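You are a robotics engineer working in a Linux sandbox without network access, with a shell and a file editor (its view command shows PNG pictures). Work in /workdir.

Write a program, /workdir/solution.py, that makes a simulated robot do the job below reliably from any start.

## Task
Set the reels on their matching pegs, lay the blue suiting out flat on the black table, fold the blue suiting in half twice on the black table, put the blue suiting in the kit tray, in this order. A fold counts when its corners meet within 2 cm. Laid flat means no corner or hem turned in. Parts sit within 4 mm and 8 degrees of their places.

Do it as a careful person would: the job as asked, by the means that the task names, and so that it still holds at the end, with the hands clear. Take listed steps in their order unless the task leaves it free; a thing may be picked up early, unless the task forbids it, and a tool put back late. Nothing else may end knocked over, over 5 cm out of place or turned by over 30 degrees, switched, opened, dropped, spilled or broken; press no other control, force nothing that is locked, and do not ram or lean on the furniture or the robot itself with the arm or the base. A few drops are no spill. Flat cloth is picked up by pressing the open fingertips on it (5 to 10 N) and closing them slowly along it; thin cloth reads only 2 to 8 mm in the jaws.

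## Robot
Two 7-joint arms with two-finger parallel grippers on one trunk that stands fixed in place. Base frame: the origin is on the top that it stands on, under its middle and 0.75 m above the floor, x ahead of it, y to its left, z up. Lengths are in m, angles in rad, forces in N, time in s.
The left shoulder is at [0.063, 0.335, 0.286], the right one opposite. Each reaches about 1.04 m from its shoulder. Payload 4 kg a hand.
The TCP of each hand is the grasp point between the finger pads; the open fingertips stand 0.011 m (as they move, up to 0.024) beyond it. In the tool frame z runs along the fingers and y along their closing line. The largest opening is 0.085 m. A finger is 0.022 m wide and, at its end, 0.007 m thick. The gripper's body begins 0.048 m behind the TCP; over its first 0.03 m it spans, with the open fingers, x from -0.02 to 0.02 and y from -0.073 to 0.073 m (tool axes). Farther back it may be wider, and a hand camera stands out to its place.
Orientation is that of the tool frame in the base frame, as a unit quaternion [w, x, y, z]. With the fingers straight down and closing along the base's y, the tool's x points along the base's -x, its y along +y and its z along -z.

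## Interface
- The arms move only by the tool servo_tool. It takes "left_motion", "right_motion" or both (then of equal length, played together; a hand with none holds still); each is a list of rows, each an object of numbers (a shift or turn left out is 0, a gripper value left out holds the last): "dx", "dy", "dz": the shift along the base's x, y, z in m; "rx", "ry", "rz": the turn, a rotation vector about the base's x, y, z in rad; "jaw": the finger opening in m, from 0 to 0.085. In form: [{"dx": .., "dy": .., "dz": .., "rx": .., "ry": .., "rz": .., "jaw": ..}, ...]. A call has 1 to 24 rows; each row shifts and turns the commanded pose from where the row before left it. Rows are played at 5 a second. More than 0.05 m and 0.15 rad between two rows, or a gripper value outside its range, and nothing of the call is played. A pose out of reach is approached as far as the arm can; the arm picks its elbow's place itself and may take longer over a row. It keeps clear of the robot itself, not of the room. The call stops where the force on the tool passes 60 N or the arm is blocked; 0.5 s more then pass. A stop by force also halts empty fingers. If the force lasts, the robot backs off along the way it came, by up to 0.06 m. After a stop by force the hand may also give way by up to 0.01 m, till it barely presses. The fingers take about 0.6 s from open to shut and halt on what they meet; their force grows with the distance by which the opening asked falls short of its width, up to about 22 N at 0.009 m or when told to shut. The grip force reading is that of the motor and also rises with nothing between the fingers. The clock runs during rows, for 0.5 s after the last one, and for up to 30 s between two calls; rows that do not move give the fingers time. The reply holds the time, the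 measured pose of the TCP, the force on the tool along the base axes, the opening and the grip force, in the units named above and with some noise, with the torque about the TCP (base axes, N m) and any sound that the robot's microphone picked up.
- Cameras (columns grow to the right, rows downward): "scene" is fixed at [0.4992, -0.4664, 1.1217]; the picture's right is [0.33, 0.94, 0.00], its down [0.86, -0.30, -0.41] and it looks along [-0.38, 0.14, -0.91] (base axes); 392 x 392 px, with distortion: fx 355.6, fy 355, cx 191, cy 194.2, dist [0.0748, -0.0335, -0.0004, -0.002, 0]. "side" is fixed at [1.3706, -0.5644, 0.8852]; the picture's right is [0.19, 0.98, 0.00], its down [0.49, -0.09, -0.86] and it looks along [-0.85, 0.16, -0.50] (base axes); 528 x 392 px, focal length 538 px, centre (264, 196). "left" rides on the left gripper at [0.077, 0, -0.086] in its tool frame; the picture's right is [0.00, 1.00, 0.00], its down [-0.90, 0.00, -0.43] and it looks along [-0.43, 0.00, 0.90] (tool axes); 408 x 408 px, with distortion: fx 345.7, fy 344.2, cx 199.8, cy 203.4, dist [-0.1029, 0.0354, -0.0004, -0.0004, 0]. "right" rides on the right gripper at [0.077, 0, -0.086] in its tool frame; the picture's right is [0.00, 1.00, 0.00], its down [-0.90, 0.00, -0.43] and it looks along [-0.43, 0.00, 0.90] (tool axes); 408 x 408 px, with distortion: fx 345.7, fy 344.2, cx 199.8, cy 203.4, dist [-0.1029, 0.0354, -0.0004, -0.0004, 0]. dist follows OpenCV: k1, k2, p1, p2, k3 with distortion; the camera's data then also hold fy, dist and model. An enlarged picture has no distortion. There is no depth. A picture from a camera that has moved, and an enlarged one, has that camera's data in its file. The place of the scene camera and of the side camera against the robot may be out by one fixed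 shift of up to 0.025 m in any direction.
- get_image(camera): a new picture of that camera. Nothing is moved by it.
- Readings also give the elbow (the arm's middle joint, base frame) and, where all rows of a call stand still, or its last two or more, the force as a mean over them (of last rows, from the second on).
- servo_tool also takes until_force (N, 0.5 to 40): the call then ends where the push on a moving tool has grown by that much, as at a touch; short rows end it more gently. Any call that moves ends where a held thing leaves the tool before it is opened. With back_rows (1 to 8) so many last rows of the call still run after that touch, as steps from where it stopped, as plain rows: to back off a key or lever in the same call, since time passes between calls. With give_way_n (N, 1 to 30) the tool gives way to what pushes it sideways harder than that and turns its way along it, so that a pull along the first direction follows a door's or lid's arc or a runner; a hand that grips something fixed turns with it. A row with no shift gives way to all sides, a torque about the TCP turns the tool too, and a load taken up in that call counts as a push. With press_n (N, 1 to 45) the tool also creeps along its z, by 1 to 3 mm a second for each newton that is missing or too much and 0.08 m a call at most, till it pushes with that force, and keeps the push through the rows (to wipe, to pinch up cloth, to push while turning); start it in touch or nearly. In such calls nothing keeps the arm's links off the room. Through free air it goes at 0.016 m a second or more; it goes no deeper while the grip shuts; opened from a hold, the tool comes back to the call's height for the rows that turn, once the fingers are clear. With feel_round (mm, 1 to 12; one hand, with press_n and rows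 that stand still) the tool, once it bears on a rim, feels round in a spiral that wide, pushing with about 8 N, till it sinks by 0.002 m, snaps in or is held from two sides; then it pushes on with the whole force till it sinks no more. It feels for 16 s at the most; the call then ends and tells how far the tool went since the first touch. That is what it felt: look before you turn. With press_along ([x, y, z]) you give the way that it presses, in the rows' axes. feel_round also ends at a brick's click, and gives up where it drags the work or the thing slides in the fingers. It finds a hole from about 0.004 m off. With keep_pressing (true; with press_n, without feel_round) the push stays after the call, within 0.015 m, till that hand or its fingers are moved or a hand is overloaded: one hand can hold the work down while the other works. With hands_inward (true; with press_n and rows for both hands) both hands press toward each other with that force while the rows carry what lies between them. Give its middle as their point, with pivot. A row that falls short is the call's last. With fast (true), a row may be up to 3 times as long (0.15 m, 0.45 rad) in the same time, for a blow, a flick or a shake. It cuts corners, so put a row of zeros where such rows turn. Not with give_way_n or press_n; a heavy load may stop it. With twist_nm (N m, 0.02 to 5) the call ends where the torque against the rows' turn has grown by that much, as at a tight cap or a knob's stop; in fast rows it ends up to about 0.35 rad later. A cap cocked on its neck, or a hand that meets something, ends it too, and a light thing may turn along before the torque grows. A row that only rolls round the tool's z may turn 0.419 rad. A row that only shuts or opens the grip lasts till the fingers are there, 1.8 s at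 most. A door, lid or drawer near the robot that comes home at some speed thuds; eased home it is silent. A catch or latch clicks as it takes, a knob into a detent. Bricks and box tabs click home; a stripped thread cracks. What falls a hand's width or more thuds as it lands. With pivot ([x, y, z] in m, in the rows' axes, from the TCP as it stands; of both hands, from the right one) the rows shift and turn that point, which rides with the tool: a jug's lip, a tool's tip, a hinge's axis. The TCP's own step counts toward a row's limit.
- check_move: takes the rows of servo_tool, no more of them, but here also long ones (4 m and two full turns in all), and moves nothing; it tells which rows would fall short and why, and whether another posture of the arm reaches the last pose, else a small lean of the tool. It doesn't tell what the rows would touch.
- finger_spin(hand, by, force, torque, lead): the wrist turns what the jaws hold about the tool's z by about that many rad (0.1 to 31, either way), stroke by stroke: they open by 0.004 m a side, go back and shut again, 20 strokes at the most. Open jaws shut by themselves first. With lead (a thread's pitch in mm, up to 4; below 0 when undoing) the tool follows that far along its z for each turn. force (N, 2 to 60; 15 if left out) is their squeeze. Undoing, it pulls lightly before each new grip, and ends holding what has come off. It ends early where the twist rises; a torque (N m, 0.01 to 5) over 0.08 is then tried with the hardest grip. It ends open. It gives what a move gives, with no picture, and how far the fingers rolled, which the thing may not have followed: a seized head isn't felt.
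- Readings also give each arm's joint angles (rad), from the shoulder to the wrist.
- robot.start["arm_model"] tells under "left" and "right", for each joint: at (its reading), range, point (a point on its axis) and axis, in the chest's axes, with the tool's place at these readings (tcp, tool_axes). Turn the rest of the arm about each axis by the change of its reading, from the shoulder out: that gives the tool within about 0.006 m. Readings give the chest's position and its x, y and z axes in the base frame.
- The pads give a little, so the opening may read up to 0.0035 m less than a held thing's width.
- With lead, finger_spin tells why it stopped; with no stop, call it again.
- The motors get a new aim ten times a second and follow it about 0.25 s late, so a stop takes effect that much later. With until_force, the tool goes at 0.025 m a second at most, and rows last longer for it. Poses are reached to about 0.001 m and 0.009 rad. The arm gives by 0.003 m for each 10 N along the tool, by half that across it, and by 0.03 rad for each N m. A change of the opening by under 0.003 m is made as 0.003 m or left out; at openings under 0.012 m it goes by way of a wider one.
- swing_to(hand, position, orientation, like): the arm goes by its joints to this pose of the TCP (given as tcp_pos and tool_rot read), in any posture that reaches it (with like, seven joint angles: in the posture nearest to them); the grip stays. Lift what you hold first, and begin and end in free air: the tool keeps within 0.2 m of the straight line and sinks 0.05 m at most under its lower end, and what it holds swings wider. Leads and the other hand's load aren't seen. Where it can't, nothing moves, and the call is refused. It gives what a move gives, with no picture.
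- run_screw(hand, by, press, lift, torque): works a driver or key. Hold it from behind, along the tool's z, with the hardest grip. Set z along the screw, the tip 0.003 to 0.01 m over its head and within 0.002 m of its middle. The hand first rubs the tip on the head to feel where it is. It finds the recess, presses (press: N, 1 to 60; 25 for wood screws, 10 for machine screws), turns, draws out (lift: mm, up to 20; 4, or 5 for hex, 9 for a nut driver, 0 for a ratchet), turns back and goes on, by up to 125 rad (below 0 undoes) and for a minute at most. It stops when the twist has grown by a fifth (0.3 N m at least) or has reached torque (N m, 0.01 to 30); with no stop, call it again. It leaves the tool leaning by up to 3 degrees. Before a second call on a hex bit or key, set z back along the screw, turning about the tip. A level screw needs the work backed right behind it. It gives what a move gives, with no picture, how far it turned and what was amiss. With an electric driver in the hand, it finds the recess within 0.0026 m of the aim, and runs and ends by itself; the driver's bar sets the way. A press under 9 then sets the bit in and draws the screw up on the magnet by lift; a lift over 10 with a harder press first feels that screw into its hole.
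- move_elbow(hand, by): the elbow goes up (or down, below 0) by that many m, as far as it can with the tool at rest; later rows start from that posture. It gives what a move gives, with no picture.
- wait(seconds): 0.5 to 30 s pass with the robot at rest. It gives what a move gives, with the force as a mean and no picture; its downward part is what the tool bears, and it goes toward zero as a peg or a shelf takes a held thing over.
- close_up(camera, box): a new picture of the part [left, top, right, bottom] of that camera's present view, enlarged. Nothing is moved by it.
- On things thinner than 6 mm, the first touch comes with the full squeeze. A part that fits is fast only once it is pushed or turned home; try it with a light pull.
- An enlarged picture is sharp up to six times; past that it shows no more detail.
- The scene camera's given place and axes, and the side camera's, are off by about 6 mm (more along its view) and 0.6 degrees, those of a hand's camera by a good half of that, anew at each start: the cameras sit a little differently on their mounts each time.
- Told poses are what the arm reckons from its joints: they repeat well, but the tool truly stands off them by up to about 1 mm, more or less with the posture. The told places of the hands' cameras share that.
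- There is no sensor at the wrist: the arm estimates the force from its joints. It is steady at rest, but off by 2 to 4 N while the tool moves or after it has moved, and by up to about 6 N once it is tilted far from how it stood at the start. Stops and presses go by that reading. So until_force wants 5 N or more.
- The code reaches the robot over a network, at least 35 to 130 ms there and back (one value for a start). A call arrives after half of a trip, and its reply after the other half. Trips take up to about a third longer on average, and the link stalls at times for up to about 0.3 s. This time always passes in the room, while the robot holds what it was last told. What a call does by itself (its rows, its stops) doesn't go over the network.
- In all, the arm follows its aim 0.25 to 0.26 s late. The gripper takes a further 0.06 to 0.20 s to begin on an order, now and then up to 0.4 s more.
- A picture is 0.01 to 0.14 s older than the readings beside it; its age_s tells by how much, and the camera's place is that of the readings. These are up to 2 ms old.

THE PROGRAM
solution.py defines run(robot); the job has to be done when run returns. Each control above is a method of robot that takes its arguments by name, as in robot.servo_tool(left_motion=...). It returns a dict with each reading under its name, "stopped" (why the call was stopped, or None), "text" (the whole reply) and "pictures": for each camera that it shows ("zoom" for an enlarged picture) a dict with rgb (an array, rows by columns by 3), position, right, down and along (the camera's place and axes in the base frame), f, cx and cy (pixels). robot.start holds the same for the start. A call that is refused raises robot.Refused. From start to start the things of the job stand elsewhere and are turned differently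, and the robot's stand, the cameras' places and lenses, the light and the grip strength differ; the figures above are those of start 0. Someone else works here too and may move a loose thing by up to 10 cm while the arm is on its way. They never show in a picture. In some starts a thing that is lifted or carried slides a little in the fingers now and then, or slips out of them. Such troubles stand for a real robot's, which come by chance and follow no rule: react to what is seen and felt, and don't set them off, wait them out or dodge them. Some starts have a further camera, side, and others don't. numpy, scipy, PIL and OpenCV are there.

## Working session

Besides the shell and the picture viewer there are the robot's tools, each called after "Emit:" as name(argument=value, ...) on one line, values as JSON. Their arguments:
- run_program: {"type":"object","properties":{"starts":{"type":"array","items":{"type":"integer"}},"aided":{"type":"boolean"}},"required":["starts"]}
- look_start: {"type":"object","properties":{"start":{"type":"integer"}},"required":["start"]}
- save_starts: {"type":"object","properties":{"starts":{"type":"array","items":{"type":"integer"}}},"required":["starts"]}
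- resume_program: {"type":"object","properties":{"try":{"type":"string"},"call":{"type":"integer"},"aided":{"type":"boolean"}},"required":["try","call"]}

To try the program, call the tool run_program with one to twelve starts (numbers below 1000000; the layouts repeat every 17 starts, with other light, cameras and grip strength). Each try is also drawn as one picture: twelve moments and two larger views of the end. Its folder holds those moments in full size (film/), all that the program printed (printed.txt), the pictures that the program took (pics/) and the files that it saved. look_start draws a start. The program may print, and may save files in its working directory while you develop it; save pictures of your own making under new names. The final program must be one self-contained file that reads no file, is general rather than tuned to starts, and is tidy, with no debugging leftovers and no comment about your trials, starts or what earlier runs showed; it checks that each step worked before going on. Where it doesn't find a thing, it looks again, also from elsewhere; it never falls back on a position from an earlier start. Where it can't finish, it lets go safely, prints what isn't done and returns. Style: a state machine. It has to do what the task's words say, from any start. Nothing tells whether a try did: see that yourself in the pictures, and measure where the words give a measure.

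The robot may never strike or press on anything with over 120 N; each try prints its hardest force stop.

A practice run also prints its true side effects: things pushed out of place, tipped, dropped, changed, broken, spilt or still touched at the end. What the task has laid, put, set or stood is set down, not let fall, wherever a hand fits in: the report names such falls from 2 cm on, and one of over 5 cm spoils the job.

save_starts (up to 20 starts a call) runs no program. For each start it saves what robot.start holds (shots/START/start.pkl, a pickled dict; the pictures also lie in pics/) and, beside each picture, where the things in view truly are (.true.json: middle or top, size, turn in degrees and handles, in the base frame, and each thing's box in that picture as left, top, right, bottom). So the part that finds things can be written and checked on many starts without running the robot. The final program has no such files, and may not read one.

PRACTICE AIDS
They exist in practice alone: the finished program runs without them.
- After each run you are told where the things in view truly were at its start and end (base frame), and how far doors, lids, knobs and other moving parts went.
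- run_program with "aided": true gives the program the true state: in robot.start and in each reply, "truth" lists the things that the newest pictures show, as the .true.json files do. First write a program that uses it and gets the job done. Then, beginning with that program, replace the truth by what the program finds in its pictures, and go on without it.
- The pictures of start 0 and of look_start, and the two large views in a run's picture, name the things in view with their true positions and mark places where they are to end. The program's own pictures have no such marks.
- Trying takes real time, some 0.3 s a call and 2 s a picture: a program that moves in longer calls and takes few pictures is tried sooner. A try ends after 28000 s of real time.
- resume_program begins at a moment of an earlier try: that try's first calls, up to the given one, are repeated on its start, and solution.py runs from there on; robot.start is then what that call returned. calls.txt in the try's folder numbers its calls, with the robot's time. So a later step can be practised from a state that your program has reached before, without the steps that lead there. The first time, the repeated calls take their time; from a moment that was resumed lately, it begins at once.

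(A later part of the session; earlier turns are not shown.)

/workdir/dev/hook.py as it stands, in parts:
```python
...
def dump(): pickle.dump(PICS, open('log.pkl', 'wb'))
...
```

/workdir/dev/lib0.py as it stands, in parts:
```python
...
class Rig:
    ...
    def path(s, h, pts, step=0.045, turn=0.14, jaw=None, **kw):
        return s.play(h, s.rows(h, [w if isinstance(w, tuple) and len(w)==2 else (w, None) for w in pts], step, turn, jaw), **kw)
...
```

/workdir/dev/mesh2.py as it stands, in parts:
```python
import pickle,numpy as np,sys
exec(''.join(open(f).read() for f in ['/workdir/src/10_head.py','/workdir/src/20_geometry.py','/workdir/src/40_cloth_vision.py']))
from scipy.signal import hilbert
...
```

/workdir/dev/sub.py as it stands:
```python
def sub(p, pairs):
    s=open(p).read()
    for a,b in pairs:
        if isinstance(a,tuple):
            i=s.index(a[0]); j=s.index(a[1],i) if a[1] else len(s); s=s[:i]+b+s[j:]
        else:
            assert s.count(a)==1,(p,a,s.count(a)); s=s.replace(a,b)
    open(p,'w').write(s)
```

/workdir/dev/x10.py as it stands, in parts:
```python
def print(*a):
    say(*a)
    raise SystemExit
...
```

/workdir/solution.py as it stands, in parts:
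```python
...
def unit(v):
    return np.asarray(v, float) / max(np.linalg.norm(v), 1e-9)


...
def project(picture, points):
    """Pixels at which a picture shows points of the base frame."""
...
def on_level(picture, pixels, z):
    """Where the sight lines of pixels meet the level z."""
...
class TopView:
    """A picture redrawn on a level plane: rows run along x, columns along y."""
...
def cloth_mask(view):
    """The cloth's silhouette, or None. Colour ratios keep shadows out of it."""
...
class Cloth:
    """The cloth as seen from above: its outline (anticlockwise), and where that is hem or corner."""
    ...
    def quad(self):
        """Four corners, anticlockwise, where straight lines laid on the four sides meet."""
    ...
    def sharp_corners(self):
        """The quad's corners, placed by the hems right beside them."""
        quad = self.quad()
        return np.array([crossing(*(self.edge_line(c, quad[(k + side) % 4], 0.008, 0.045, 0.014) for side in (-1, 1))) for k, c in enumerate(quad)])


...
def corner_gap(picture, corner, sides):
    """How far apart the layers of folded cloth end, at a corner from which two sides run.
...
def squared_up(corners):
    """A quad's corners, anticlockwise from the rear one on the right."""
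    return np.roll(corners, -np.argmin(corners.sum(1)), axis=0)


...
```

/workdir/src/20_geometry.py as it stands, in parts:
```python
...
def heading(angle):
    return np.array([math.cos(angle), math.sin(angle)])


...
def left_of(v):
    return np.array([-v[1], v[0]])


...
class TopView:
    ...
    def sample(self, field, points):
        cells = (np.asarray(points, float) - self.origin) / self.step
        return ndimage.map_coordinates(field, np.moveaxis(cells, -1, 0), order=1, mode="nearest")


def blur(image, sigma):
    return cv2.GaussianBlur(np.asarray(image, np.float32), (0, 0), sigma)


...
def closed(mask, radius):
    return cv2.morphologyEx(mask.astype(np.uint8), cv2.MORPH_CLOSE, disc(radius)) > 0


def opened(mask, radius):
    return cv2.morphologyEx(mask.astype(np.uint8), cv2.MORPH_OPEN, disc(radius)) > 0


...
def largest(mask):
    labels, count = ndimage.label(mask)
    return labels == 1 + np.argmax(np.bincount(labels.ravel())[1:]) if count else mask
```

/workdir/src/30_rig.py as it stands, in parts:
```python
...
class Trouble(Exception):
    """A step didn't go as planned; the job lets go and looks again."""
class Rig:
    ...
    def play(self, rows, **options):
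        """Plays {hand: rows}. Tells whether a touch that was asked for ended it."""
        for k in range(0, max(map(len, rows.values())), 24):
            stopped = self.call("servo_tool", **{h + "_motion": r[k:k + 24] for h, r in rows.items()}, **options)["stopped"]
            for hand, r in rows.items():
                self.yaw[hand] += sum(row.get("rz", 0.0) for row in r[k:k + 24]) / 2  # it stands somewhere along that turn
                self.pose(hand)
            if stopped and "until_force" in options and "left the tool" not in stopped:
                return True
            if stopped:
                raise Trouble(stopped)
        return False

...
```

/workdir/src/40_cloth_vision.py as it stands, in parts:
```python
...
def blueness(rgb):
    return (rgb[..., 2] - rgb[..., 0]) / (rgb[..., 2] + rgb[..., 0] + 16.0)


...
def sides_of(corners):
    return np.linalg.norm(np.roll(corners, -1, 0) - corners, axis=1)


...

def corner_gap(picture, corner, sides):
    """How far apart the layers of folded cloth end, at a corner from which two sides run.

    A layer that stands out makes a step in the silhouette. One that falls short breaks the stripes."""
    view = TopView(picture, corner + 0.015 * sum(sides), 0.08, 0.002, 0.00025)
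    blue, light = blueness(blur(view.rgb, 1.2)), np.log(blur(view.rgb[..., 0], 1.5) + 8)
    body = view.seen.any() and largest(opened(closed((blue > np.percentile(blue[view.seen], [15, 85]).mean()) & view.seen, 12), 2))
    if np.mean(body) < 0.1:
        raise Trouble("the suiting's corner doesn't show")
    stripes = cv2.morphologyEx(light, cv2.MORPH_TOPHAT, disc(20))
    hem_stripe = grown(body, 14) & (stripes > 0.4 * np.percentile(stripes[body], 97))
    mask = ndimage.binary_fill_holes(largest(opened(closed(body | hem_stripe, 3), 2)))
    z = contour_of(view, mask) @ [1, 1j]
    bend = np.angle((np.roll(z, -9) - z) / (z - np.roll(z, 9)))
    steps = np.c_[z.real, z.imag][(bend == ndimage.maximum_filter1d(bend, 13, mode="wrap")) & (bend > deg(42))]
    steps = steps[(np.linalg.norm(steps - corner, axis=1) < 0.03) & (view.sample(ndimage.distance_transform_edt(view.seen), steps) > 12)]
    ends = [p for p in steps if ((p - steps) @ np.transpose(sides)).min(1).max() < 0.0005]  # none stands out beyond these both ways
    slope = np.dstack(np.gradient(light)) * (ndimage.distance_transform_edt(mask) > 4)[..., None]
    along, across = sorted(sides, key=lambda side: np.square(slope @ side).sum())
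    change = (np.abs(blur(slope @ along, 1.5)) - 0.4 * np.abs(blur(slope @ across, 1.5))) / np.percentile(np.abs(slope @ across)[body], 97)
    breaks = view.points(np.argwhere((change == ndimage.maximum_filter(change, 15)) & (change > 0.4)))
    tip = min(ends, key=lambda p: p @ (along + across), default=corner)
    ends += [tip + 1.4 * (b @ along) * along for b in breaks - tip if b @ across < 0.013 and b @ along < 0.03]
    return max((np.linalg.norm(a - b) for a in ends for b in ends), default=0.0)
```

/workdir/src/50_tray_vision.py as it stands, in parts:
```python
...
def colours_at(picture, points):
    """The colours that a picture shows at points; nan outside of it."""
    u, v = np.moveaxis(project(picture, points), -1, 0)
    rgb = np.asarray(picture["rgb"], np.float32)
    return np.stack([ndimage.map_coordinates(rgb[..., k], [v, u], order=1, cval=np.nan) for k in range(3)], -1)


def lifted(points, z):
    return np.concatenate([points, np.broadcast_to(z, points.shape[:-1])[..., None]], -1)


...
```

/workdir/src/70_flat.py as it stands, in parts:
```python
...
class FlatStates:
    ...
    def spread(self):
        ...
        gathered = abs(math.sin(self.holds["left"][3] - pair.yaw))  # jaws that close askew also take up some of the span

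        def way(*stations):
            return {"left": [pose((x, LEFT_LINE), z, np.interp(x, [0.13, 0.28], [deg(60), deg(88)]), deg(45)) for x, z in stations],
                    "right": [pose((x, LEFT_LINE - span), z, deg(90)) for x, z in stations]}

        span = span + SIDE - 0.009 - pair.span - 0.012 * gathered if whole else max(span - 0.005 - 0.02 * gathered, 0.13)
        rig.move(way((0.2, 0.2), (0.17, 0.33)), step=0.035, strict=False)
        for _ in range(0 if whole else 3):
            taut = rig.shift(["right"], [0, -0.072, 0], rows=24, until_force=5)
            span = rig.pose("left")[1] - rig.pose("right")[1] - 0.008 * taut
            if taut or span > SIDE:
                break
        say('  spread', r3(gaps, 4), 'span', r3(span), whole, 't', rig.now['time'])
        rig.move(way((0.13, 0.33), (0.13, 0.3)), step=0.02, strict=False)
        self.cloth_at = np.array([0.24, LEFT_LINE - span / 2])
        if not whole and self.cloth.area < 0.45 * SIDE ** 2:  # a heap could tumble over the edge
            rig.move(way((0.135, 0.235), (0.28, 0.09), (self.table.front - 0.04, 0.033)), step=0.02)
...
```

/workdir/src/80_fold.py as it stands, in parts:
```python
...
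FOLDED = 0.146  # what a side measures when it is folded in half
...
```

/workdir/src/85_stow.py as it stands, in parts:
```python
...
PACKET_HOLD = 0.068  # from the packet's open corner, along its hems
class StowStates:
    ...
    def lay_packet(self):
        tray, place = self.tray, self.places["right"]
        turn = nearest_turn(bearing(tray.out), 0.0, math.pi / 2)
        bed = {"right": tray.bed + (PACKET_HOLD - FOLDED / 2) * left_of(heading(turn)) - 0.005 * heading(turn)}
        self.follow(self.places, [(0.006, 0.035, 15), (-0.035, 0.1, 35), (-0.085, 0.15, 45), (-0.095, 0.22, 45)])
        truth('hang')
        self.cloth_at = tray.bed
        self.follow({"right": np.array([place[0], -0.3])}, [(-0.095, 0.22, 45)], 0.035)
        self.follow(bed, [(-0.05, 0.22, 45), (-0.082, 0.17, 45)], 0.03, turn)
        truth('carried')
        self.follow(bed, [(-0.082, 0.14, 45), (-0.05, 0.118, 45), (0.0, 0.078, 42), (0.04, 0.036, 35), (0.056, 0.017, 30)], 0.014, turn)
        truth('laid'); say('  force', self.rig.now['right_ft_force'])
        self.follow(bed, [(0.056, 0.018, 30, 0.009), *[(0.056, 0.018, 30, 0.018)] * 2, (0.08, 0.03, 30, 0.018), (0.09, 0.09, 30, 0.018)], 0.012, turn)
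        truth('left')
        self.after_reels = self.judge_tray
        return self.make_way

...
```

View /workdir/view/m706b.png

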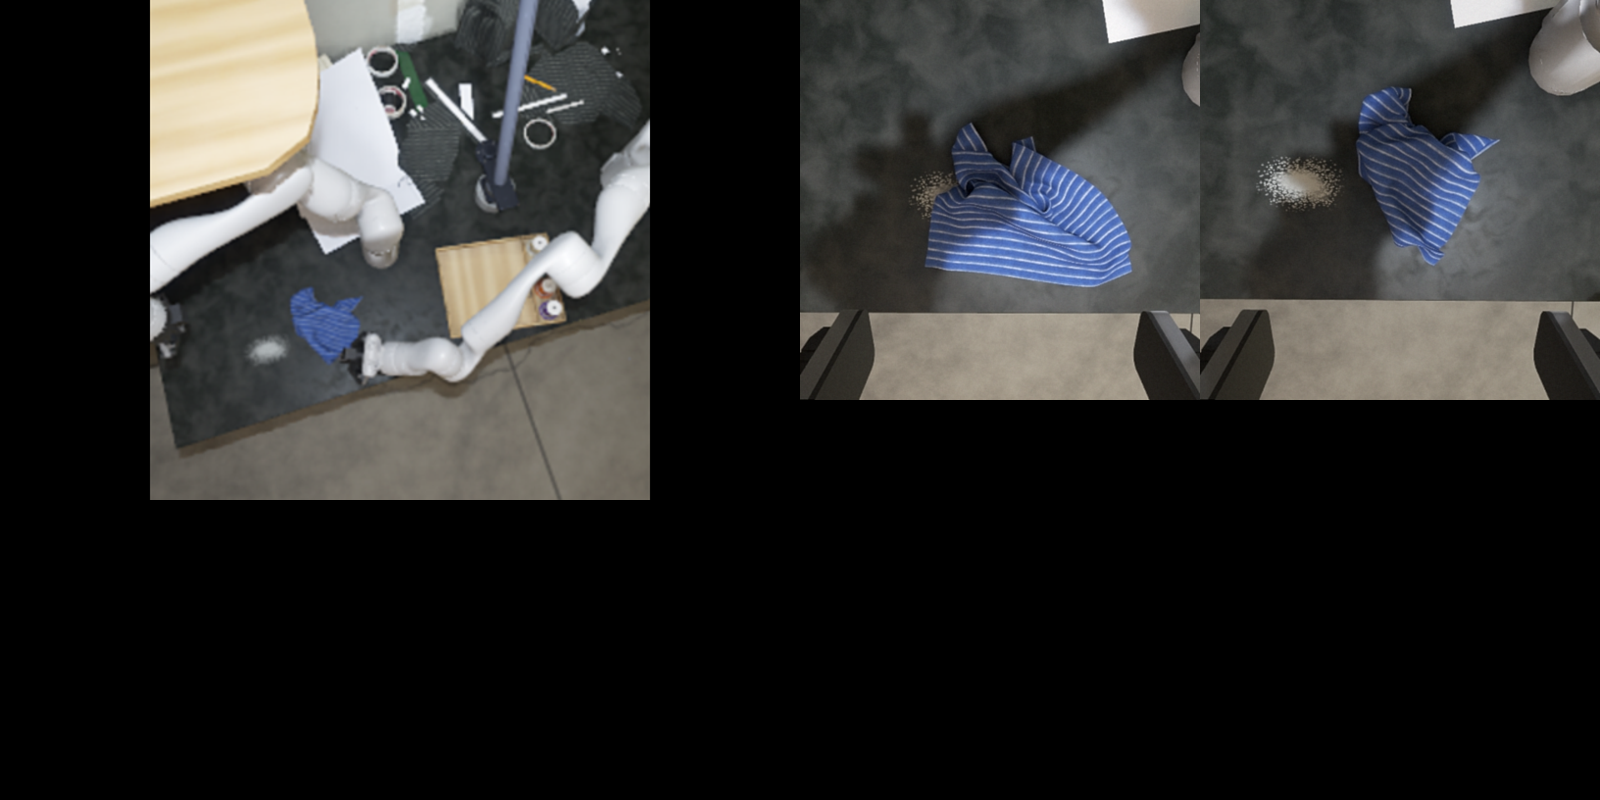

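```bash
cd /workdir && cat > dev/cu.py <<'EOF'
"""corner checks of clean runs, recomputed from the saved pictures"""
import sys,glob,json,os,importlib.util
import numpy as np
from PIL import Image, ImageDraw
spec=importlib.util.spec_from_file_location('S',sys.argv[2] if len(sys.argv)>2 else '/workdir/solution.py'); S=importlib.util.module_from_spec(spec); spec.loader.exec_module(S)
def load(f):
    p=json.load(open(f[:-4]+'.json')); p={k:(np.array(v) if isinstance(v,list) else v) for k,v in p.items()}; p['rgb']=np.array(Image.open(f).convert('RGB')); return p
tiles=[]
for d in sorted(glob.glob('/workdir/runs/%s_*'%sys.argv[1])):
    fs=sorted(glob.glob(d+'/pics/*_zoom.png')); out=[]
    for i,f in enumerate(fs):
        p=load(f)
        if p['f']<1500:
            wide=p; k=0; continue
        c=S.on_level(wide,[204,204],0.0); v=S.TopView(wide,c,0.5); cl=S.Cloth(v,S.cloth_mask(v))
        strip=cl.area>0.035
        corners=S.squared_up(cl.sharp_corners() if strip else cl.quad())
        j=k if strip else 1; k+=1
        g=S.corner_gap(p,corners[j],[S.unit(corners[(j+s)%4]-corners[j]) for s in (-1,1)])
        out.append(('s%d'%j if strip else 'p')+' %.1f'%(g*1000))
        u,w=S.project(p,[*corners[j],0.002]); u+=50; w+=50*(1 if j==0 else -1)
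        t=Image.fromarray(p['rgb']).crop((int(u-95),int(w-95),int(u+95),int(w+95))); ImageDraw.Draw(t).text((2,2),d[-3:]+' '+out[-1],fill=(255,255,0)); tiles.append(t)
    print(d[-3:],out)
im=Image.new('RGB',(9*190,190*((len(tiles)+8)//9)))
for k,t in enumerate(tiles): im.paste(t,((k%9)*190,(k//9)*190))
im.save('/workdir/view/cu.png')
EOF
python dev/cu.py 069; sed -n 1,60p dev/cg.py
```

```text
701 ['s0 0.0', 's1 0.0', 'p 6.5']
702 ['s0 9.8', 's1 11.2', 'p 12.2']
703 ['s0 0.0', 's1 0.0', 'p 4.4']
704 ['s0 5.8', 's1 1.2', 'p 1.6']
705 ['s0 8.8', 's1 6.7', 'p 6.6']
706 ['s0 0.0', 's1 0.0', 'p 7.7']
707 ['s0 12.0', 's1 10.6', 'p 10.6']
708 ['s0 0.0', 's1 8.1', 'p 6.8']
709 ['s0 0.0', 's1 0.0', 'p 2.4']
710 ['s0 6.7', 's1 7.2', 'p 6.9']
711 ['s0 11.2', 's1 9.4', 'p 9.8']
712 ['s0 0.0', 's1 0.0', 'p 4.4']
import sys,pickle,glob,re
sys.path.insert(0,'/workdir/dev')
exec(''.join(open(f).read() for f in sorted(glob.glob('/workdir/src/*.py'))))
for run in sys.argv[1:]:
  for r in sorted(glob.glob('/workdir/runs/%s_*'%run)):
    L=pickle.load(open(r+'/log.pkl','rb')); out=[]
    for k,e in enumerate(L):
        if e['tag']!='corner': continue
        j=max(i for i in range(k) if 'cloth' in L[i])
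        p=L[j]['pic']; v=TopView(p,L[j]['cloth']['centre'],0.5); q=squared_up(Cloth(v,cloth_mask(v)).quad())
        c=on_level(e['pic'],[[204,204]],0.002)[0]; n=np.linalg.norm(q-c,axis=1).argmin()
        t=[t for t in e['truth'] or [] if t['name']=='blue suiting']
        d=-1
        if t:
            C=np.array(t[0]['own_corners']); C=C[np.linalg.norm(C[:,:2]-c,axis=1)<0.06]; d=1000*np.linalg.norm(C[:,None]-C,axis=-1).max()
        out.append('%s%d %2d/%2d'%('P' if sides_of(q).max()<0.2 else 's',n,d,round(1000*corner_gap(e['pic'],q[n],[unit(q[(n+s)%4]-q[n]) for s in (-1,1)]))))
    print(r[-3:],' | '.join(out))
```

View /workdir/view/cu.png

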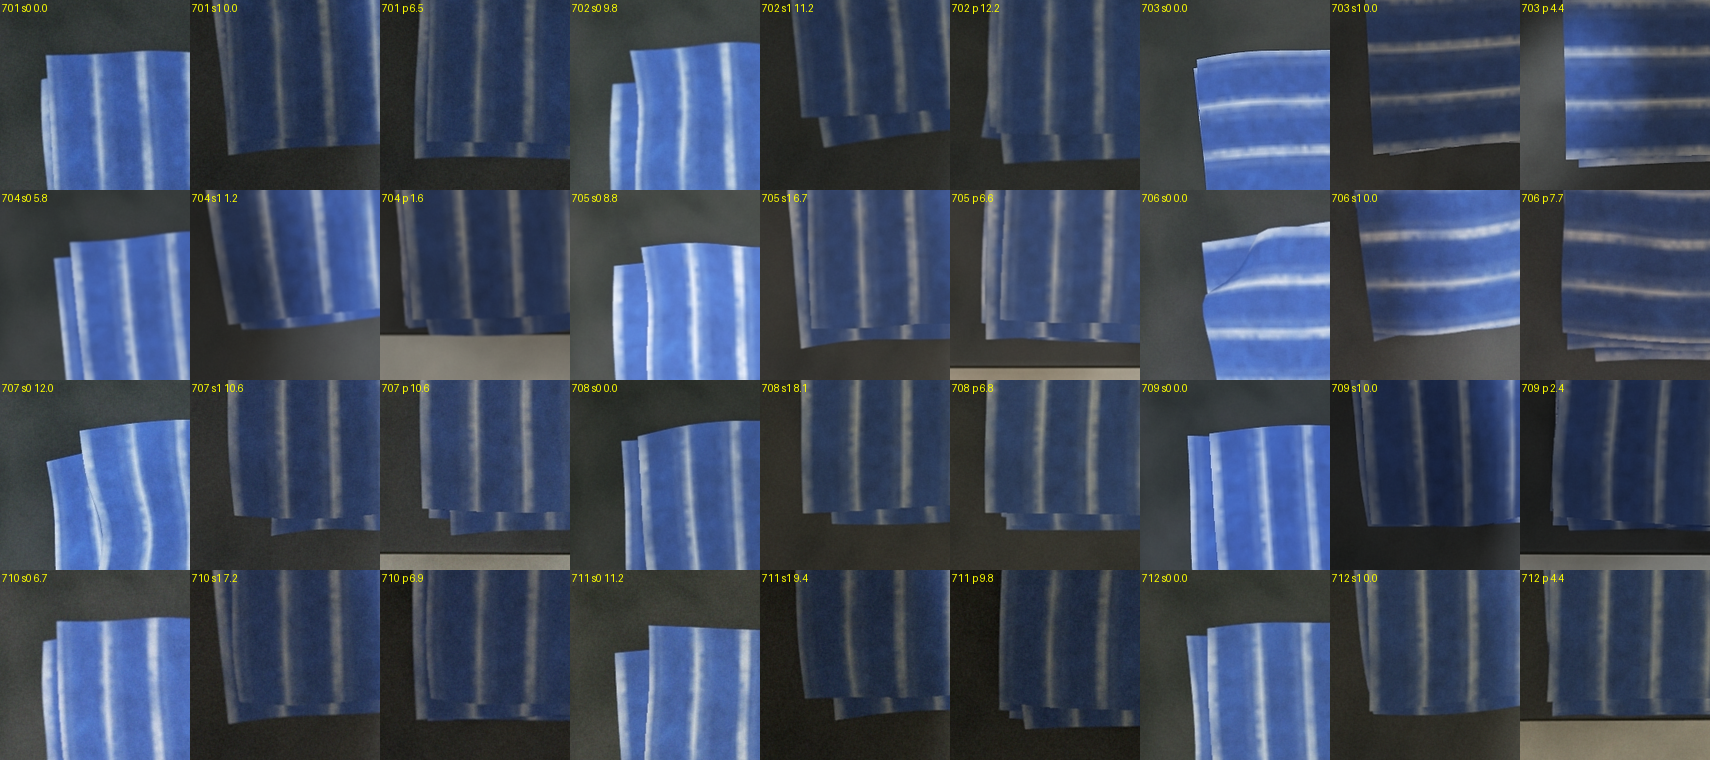

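```bash
cd /workdir && python dev/cg.py 067; cat > dev/cu2.py <<'EOF'
"""collect all corner pictures (picture, corner, sides, true gap or None)"""
import sys,glob,json,pickle
import numpy as np
from PIL import Image
exec(open('/workdir/solution_069.py.bak').read())
def load(f):
    p=json.load(open(f[:-4]+'.json')); p={k:(np.array(v) if isinstance(v,list) else v) for k,v in p.items()}; p['rgb']=np.array(Image.open(f).convert('RGB')); return p
out=[]
for r in sorted(glob.glob('/workdir/runs/06[0-7]_*')):
    try: L=pickle.load(open(r+'/log.pkl','rb'))
    except Exception: continue
    for k,e in enumerate(L):
        if e['tag']!='corner': continue
        j=max(i for i in range(k) if 'cloth' in L[i])
        p=L[j]['pic']; v=TopView(p,L[j]['cloth']['centre'],0.5); q=squared_up(Cloth(v,cloth_mask(v)).sharp_corners())
        c=on_level(e['pic'],[[204,204]],0.002)[0]; n=np.linalg.norm(q-c,axis=1).argmin()
        t=[t for t in e['truth'] or [] if t['name']=='blue suiting']; d=None
        if t:
            C=np.array(t[0]['own_corners']); C=C[np.linalg.norm(C[:,:2]-c,axis=1)<0.06]; d=1000*np.linalg.norm(C[:,None]-C,axis=-1).max()
        out.append((r[-3:]+('P' if sides_of(q).max()<0.2 else 's')+str(n),e['pic'],q[n],[unit(q[(n+s)%4]-q[n]) for s in (-1,1)],d))
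for d in sorted(sum((glob.glob('/workdir/runs/%s_*'%a) for a in sys.argv[1:]),[])):
    for f in sorted(glob.glob(d+'/pics/*_zoom.png')):
        p=load(f)
        if p['f']<1500:
            wide=p; k=0; continue
        c=on_level(wide,[204,204],0.0); v=TopView(wide,c,0.5); cl=Cloth(v,cloth_mask(v))
        strip=cl.area>0.035
        q=squared_up(cl.sharp_corners() if strip else cl.quad())
        n=k if strip else 1; k+=1
        out.append((d[-3:]+('s' if strip else 'P')+str(n),p,q[n],[unit(q[(n+s)%4]-q[n]) for s in (-1,1)],None))
pickle.dump(out,open('/workdir/view/corners.pkl','wb')); print(len(out))
EOF
python dev/cu2.py 069; cat > dev/cu3.py <<'EOF'
import pickle,sys
from PIL import Image, ImageDraw
exec(open('/workdir/solution_069.py.bak').read())
D=pickle.load(open('/workdir/view/corners.pkl','rb'))
W=150; n=12
im=Image.new('L',(n*W,W*((len(D)+n-1)//n)))
for k,(name,p,c,sides,d) in enumerate(D):
    t=np.arange(W)*0.00025-0.008
    pts=c+t[:,None,None]*sides[0]+t[None,:,None]*sides[1]
    rgb=colours_at(p,lifted(pts,0.002))
    s=np.log(np.nan_to_num(rgb)+4)
    body=s[50:,50:].reshape(-1,3)
    # the mix of channels in which stripes don't show
    g=np.array([np.gradient(blur(s[...,j],1.5))[a][50:,50:].ravel() for j in range(3) for a in (0,1)]).reshape(3,-1)
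    w=(g[2]@g[0])/(g[0]@g[0]); x=(s[...,2]-w*s[...,0])/(1-w)
    x=blur(x,1.0); x=x-np.median(x[40:,40:])
    t=Image.fromarray(np.clip(128+x*500,0,255).astype(np.uint8)); ImageDraw.Draw(t).text((2,2),name+(' %d'%d if d is not None else ''),fill=255)
    im.paste(t,((k%n)*W,(k//n)*W))
im.save('/workdir/view/cu3.png')
EOF
python dev/cu3.py
```

```text
625 s0 11/12 | s1  5/ 5 | P1  5/ 5
626 s0  7/ 7 | s1  8/ 0 | P1  9/ 8
627 s0  7/ 2 | s1  5/ 1 | P1  6/ 1
628 s0  7/ 7 | s1  5/ 6 | s0 11/10 | s1 13/ 0 | P1  8/ 5
629 s0  8/ 8 | s1 10/ 9 | P1 10/ 9
630 s0  9/ 9 | s1  8/ 6 | P1  6/ 5
631 s0 16/16 | s1  6/ 4
632 s0  5/ 0 | s1  4/ 4 | P1  6/ 6
633 s0 11/10 | s1  6/ 0 | P1  9/ 0
634 s0  8/ 0 | s1 14/19 | s0  5/ 0 | s1  5/ 0 | P1  9/ 0
635 s0  5/ 0 | s1  6/ 6 | P1  9/11
636 s0  3/ 0 | s1  7/ 8 | P1 17/18 | s0  4/ 0 | s1 11/ 5
89
```

View /workdir/view/cu3.png

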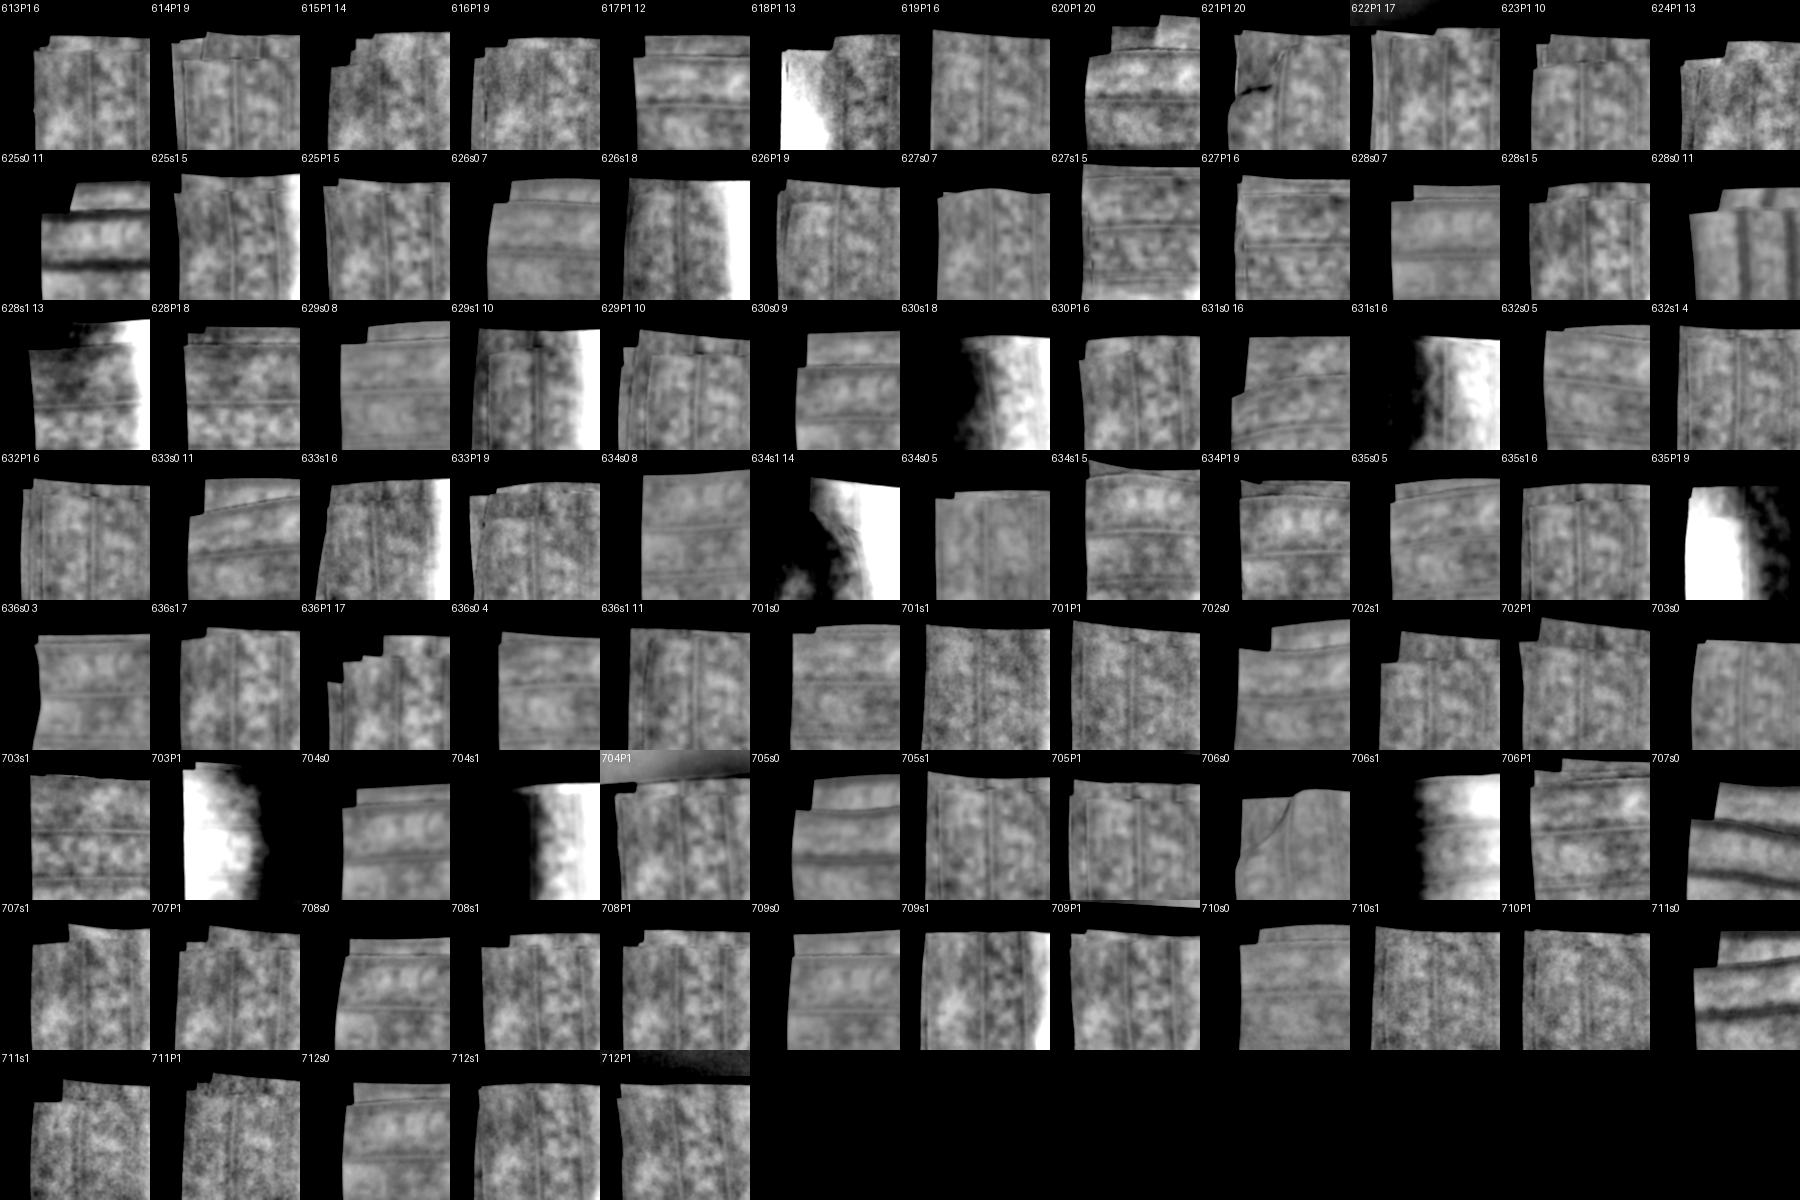

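```bash
cd /workdir && cat > dev/cu4.py <<'EOF'
import pickle,sys
exec(open('/workdir/solution_069.py.bak').read())
D=pickle.load(open('/workdir/view/corners.pkl','rb'))
def crease(picture, corner, sides, sig=1.5, length=29, mode=0):
    view = TopView(picture, corner + 0.015 * sum(sides), 0.08, 0.002, 0.00025)
    blue = blueness(blur(view.rgb, 1.2))
    body = largest(opened(closed((blue > np.percentile(blue[view.seen], [15, 85]).mean()) & view.seen, 12), 2))
    inside = ndimage.distance_transform_edt(body) > 6
    s = np.log(view.rgb + 4)
    if mode == 0: plain = s[..., 2]
    else:
        red, b = (np.array(np.gradient(blur(s[..., k], 1.5)))[:, inside].ravel() for k in (0, 2))
        plain = s[..., 2] - (red @ b) / (red @ red) * s[..., 0]
    best = (0, 0, 0)
    t = np.arange(0.0, 0.026, 0.00025); u = np.arange(-0.02, 0.02, 0.00025)
    fields=[]
    for a in np.radians([25, 35, 45, 55, 65]):
        n = unit(math.cos(a) * sides[0] + math.sin(a) * sides[1])
        pts = corner + np.arange(0, 0.035, 0.00025)[:, None, None] * n + u[None, :, None] * left_of(n)
        ridge = ndimage.gaussian_filter(view.sample(plain, pts), (sig, 1.5), order=(2, 0))
        ok = view.sample(inside.astype(float), pts) > 0.5
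        line = ndimage.percentile_filter(np.where(ok, ridge, 0), 25, size=(1, length))
        line /= np.median(np.abs(ridge[ok])) * 1.48
        line = line[:80]
        i, j = np.unravel_index(line.argmax(), line.shape)
        best = max(best, (line.max(), i * 0.25, round(math.degrees(a))))
    return best
for mode in (0,1):
  for sig in (1.5,2.2):
    for length in (21,29):
        R=sorted(((crease(p,c,s,sig,length,mode),name) for name,p,c,s,d in D),reverse=True)
        print(mode,sig,length,' '.join('%s:%.1f@%.0f/%d'%(n,*b) for b,n in R[:7]),'med %.1f'%np.median([b[0] for b,n in R]))
EOF
python dev/cu4.py
```

```text
0 1.5 21 706s0:8.7@16/65 627s1:6.9@11/65 629s1:6.6@9/25 635s1:5.6@9/25 621P1:5.5@16/25 705P1:5.0@18/35 629s0:4.7@11/25 med 2.1
0 1.5 29 706s0:6.7@15/65 627s1:4.5@11/65 711s1:3.3@13/25 705P1:3.1@18/35 635s1:2.7@14/25 615P1:2.7@16/25 621P1:2.5@14/35 med 1.2
0 2.2 21 627s1:5.9@11/65 706s0:5.9@15/65 705P1:5.5@9/25 705s1:5.3@7/25 621P1:5.0@16/25 629s1:4.8@9/25 629P1:4.7@12/25 med 2.2
0 2.2 29 627s1:4.5@11/65 706s0:4.4@15/65 705P1:4.1@18/35 711s1:3.3@13/25 701P1:2.9@16/35 615P1:2.6@16/25 635s1:2.6@14/25 med 1.5
1 1.5 21 706s0:8.1@16/65 621P1:3.0@16/25 702s0:2.9@13/25 629s0:2.7@11/25 635P1:2.4@10/25 631s1:2.4@14/65 629s1:2.2@9/25 med 1.5
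1 1.5 29 706s0:5.4@15/65 631s1:2.0@14/65 621P1:1.7@12/55 620P1:1.7@16/25 702s0:1.6@15/25 711s0:1.6@18/25 706P1:1.6@9/25 med 1.1
1 2.2 21 706s0:5.7@16/65 621P1:3.1@16/25 635P1:2.3@11/25 629s1:2.2@9/25 710s0:2.2@13/25 704s0:2.1@15/25 706s1:2.1@13/65 med 1.5
1 2.2 29 706s0:3.8@15/65 702s0:1.8@15/25 711P1:1.8@11/25 627P1:1.8@12/65 631s1:1.7@14/65 706s1:1.7@14/55 622P1:1.7@15/35 med 1.2
```

```bash
cd /workdir && cat > solution.py <<'EOF'
def run(robot):
    s = robot.start
    print(s.get("stopped"), {k: s[k] for k in s if k.endswith(("tcp_pos", "tool_rot", "ft_force", "joint angles", "elbow", "gap")) or k == "time"})
EOF
```

```text
(no output)
```

Emit:
resume_program(try="069_start706", call=83)

```text
start 706: the program ran to its end; ended at 139 s after 0 calls; force stops 0; side effects: suiting blue is still touched; picture: runs/072_start706/film.png
truly, at the start (base frame, m): kit tray middle [0.235, -0.069, 0.02], turned -9.0 degrees; cream thread reel middle [0.274, -0.146, 0.031], turned -9.0 degrees; teal thread reel middle [0.171, -0.122, 0.031], turned -9.0 degrees; orange thread reel middle [0.196, -0.043, 0.031], turned -9.0 degrees; purple thread reel middle [0.292, -0.065, 0.031], turned -9.0 degrees; blue suiting middle [0.091, -0.721, 0.015], its own corners [[0.005, -0.743, 0.01], [0.025, -0.647, 0.023], [0.046, -0.659, 0.004], [0.21, -0.792, 0.0]], 28% lying open; black table top [-0.057, -0.128, 0.0], turned 90.0 degrees; kit tray top [0.23, -0.099, 0.005], turned -9.0 degrees
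truly, at the end (base frame, m): kit tray middle [0.235, -0.069, 0.02], turned -9.0 degrees; cream thread reel middle [0.171, 0.054, 0.031], turned -8.0 degrees; teal thread reel middle [0.225, 0.045, 0.031], turned -9.0 degrees; orange thread reel middle [0.279, 0.038, 0.031], turned -9.0 degrees; purple thread reel middle [0.334, 0.029, 0.031], turned -9.0 degrees; blue suiting middle [0.196, -0.522, 0.015], its own corners [[0.213, -0.465, 0.0], [0.141, -0.531, 0.0], [0.162, -0.408, 0.003], [0.312, -0.482, 0.0]], 27% lying open; black table top [-0.057, -0.128, 0.0], turned 90.0 degrees; kit tray top [0.231, -0.099, 0.005], turned -9.0 degrees; small card sheet middle [-0.107, -0.345, 0.0], its own corners [[0.025, -0.47, 0.0], [-0.034, -0.179, 0.0], [-0.24, -0.221, 0.001], [-0.18, -0.512, 0.0]], 100% lying open
None {'time': 139.4, 'left_tcp_pos': [0.299, -0.4858, 0.0443], 'left_tool_rot': [-0.318, -0.513, 0.767, -0.215], 'left_ft_force': [2.1, -0.3, -1.9], 'left_finger_gap': 0.002, 'left_joint angles': [0.998, 1.332, -0.309, 0.684, -0.508, 0.709, 1.285], 'left_elbow': [0.286, -0.01, 0.3871], 'right_tcp_pos': [0.171, -0.7727, 0.3298], 'right_tool_rot': [0.0, -0.707, 0.708, 0.001], 'right_ft_force': [0.1, 0.6, 1.0], 'right_finger_gap': 0.0, 'right_joint angles': [-1.545, 0.375, -0.33, 1.339, 0.12, 1.449, -0.351], 'right_elbow': [0.0581, -0.4831, 0.6781]}
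```

```bash
cd /workdir && cp solution_069.py.bak solution.py
```

```text
(no output)
```

```bash
cd /workdir && cat > solution.py <<'EOF'
def run(robot):
    s = robot.start
    print(s.get("stopped"), {k: s[k] for k in s if k.endswith(("tcp_pos", "tool_rot", "ft_force", "joint angles", "elbow", "gap")) or k == "time"})
EOF
```

```text
(no output)
```

Emit:
resume_program(try="069_start706", call=120)

```text
start 706: the program ran to its end; ended at 227 s after 0 calls; force stops 1, the hardest at 60 N; side effects: suiting blue is still touched; picture: runs/073_start706/film.png
truly, at the start (base frame, m): kit tray middle [0.235, -0.069, 0.02], turned -9.0 degrees; cream thread reel middle [0.274, -0.146, 0.031], turned -9.0 degrees; teal thread reel middle [0.171, -0.122, 0.031], turned -9.0 degrees; orange thread reel middle [0.196, -0.043, 0.031], turned -9.0 degrees; purple thread reel middle [0.292, -0.065, 0.031], turned -9.0 degrees; blue suiting middle [0.091, -0.721, 0.015], its own corners [[0.005, -0.743, 0.01], [0.025, -0.647, 0.023], [0.046, -0.659, 0.004], [0.21, -0.792, 0.0]], 28% lying open; black table top [-0.057, -0.128, 0.0], turned 90.0 degrees; kit tray top [0.23, -0.099, 0.005], turned -9.0 degrees
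truly, at the end (base frame, m): kit tray middle [0.235, -0.069, 0.02], turned -9.0 degrees; cream thread reel middle [0.171, 0.054, 0.031], turned -8.0 degrees; teal thread reel middle [0.225, 0.045, 0.031], turned -9.0 degrees; orange thread reel middle [0.279, 0.038, 0.031], turned -9.0 degrees; purple thread reel middle [0.334, 0.029, 0.031], turned -9.0 degrees; blue suiting middle [0.17, -0.781, 0.149], its own corners [[0.17, -0.799, 0.092], [0.16, -0.782, 0.295], [0.213, -0.873, 0.09], [0.165, -0.748, 0.0]], 14% lying open; black table top [-0.057, -0.128, 0.0], turned 90.0 degrees; kit tray top [0.231, -0.099, 0.005], turned -9.0 degrees
stopped in row 6 (left hand): the force on the tool passed its limit at 60 N (the readings are from after the stop); the commanded pose is now the measured one {'time': 227.4, 'left_tcp_pos': [0.1706, -0.4874, 0.3296], 'left_tool_rot': [-0.323, -0.512, 0.766, -0.217], 'left_ft_force': [3.6, 1.9, 0.5], 'left_finger_gap': 0.0003, 'left_joint angles': [1.168, 0.915, -0.309, 0.682, -0.284, 0.935, 0.782], 'left_elbow': [0.196, 0.027, 0.5441], 'right_tcp_pos': [0.1706, -0.7618, 0.33], 'right_tool_rot': [0.001, 0.707, -0.707, 0.001], 'right_ft_force': [1.1, -0.6, 1.0], 'right_finger_gap': 0.0015, 'right_joint angles': [-1.592, 0.353, -0.398, 1.381, 0.138, 1.431, -0.372], 'right_elbow': [0.0511, -0.4731, 0.6811]}
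```

```bash
cd /workdir && cp solution_069.py.bak solution.py
```

```text
(no output)
```

```bash
cd /workdir && grep -n -B2 -A8 "72, 0\]" src/70_flat.py | cut -c1-170; cat > /tmp/ed.py <<'EOF'
import sys
sys.path.insert(0,'/workdir/dev')
from sub import sub
sub('/workdir/src/30_rig.py', [
 ('''if stopped and "until_force" in options and "left the tool" not in stopped:''', '''if stopped and "until_force" in options and "left the tool" not in stopped and "its limit" not in stopped:'''),
])
sub('/workdir/src/70_flat.py', [
 ('for _ in range(0 if whole else 3):', 'for _ in range(0 if whole else 5):'),
 ('[0, -0.072, 0], rows=24', '[0, -0.048, 0], rows=24'),
])
sub('/workdir/src/85_stow.py', [
 ('(PACKET_HOLD - FOLDED / 2) * left_of(heading(turn)) - 0.005 * heading(turn)}', '(PACKET_HOLD - FOLDED / 2 + 0.0035) * left_of(heading(turn)) - 0.007 * heading(turn)}'),
])
sub('/workdir/src/40_cloth_vision.py', [
 ('''def corner_gap(picture, corner, sides):
''', '''def turned_under(view, body, corner, sides):
    """Whether a thin dark crease runs across a corner, as where the top layer's tip is turned under."""
    inside = ndimage.distance_transform_edt(body) > 6
    red, blue = (np.log(view.rgb[..., k] + 4) for k in (0, 2))
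    red_slope, blue_slope = (np.array(np.gradient(blur(shade, 1.5)))[:, inside].ravel() for shade in (red, blue))
    plain = blue - red * (red_slope @ blue_slope) / (red_slope @ red_slope)  # the mix in which the stripes cancel
    grid = np.moveaxis(np.mgrid[0:140, -80:80], 0, -1) * view.step
    for angle in np.radians([25, 35, 45, 55, 65]):
        inward = unit(heading(angle) @ sides)
        points = corner + grid @ [inward, left_of(inward)]
        on_cloth = view.sample(inside.astype(float), points) > 0.5
        furrow = ndimage.gaussian_filter(view.sample(plain, points), 1.5, order=(2, 0)) * on_cloth
        if ndimage.percentile_filter(furrow[:80], 25, size=(1, 21)).max() > 6 * np.median(np.abs(furrow[on_cloth])):
            return True
    return False


def corner_gap(picture, corner, sides):
'''),
 ('''        raise Trouble("the suiting's corner doesn't show")
''', '''        raise Trouble("the suiting's corner doesn't show")
    if turned_under(view, body, corner, sides):
        return math.inf
'''),
])
EOF
python /tmp/ed.py && python dev/final.py && python - <<'EOF'
import pickle,time,sys
sys.path.insert(0,'/workdir')
import solution as S
D=pickle.load(open('/workdir/view/corners.pkl','rb'))
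t=time.time()
print([(n,d and round(d),round(1000*g,1)) for n,p,c,s,d in D for g in [S.corner_gap(p,c,s)] if g>0.015], len(D), (time.time()-t)/len(D))
EOF
diff solution_069.py.bak solution.py
```

```text
340-        rig.move(way((0.2, 0.2), (0.17, 0.33)), step=0.035, strict=False)
341-        for _ in range(0 if whole else 3):
342:            taut = rig.shift(["right"], [0, -0.072, 0], rows=24, until_force=5)
343-            span = rig.pose("left")[1] - rig.pose("right")[1] - 0.008 * taut
344-            if taut or span > SIDE:
345-                break
346-        say('  spread', r3(gaps, 4), 'span', r3(span), whole, 't', rig.now['time'])
347-        rig.move(way((0.13, 0.33), (0.13, 0.3)), step=0.02, strict=False)
348-        self.cloth_at = np.array([0.24, LEFT_LINE - span / 2])
349-        if not whole and self.cloth.area < 0.45 * SIDE ** 2:  # a heap could tumble over the edge
350-            rig.move(way((0.135, 0.235), (0.28, 0.09), (self.table.front - 0.04, 0.033)), step=0.02)
1727 lines; longest 150
unused in note {'found'}
[('620P1', 20, np.float64(22.5)), ('621P1', 20, np.float64(19.6)), ('631s0', 16, np.float64(16.0)), ('634s1', 15, np.float64(19.1)), ('636P1', 17, np.float64(17.9)), ('706s0', None, inf)] 89 0.10786318243219611
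207c207
<             if stopped and "until_force" in options and "left the tool" not in stopped:
---
>             if stopped and "until_force" in options and "left the tool" not in stopped and "its limit" not in stopped:
552a553,569
> def turned_under(view, body, corner, sides):
>     """Whether a thin dark crease runs across a corner, as where the top layer's tip is turned under."""
>     inside = ndimage.distance_transform_edt(body) > 6
>     red, blue = (np.log(view.rgb[..., k] + 4) for k in (0, 2))
>     red_slope, blue_slope = (np.array(np.gradient(blur(shade, 1.5)))[:, inside].ravel() for shade in (red, blue))
>     plain = blue - red * (red_slope @ blue_slope) / (red_slope @ red_slope)  # the mix in which the stripes cancel
>     grid = np.moveaxis(np.mgrid[0:140, -80:80], 0, -1) * view.step
>     for angle in np.radians([25, 35, 45, 55, 65]):
>         inward = unit(heading(angle) @ sides)
>         points = corner + grid @ [inward, left_of(inward)]
>         on_cloth = view.sample(inside.astype(float), points) > 0.5
>         furrow = ndimage.gaussian_filter(view.sample(plain, points), 1.5, order=(2, 0)) * on_cloth
>         if ndimage.percentile_filter(furrow[:80], 25, size=(1, 21)).max() > 6 * np.median(np.abs(furrow[on_cloth])):
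>             return True
>     return False
> 
> 
561a579,580
>     if turned_under(view, body, corner, sides):
>         return math.inf
1299,1300c1318,1319
<         for _ in range(0 if whole else 3):
<             taut = rig.shift(["right"], [0, -0.072, 0], rows=24, until_force=5)
---
>         for _ in range(0 if whole else 5):
>             taut = rig.shift(["right"], [0, -0.048, 0], rows=24, until_force=5)
1596c1615
<         bed = {"right": tray.bed + (PACKET_HOLD - FOLDED / 2) * left_of(heading(turn)) - 0.005 * heading(turn)}
---
>         bed = {"right": tray.bed + (PACKET_HOLD - FOLDED / 2 + 0.0035) * left_of(heading(turn)) - 0.007 * heading(turn)}
```

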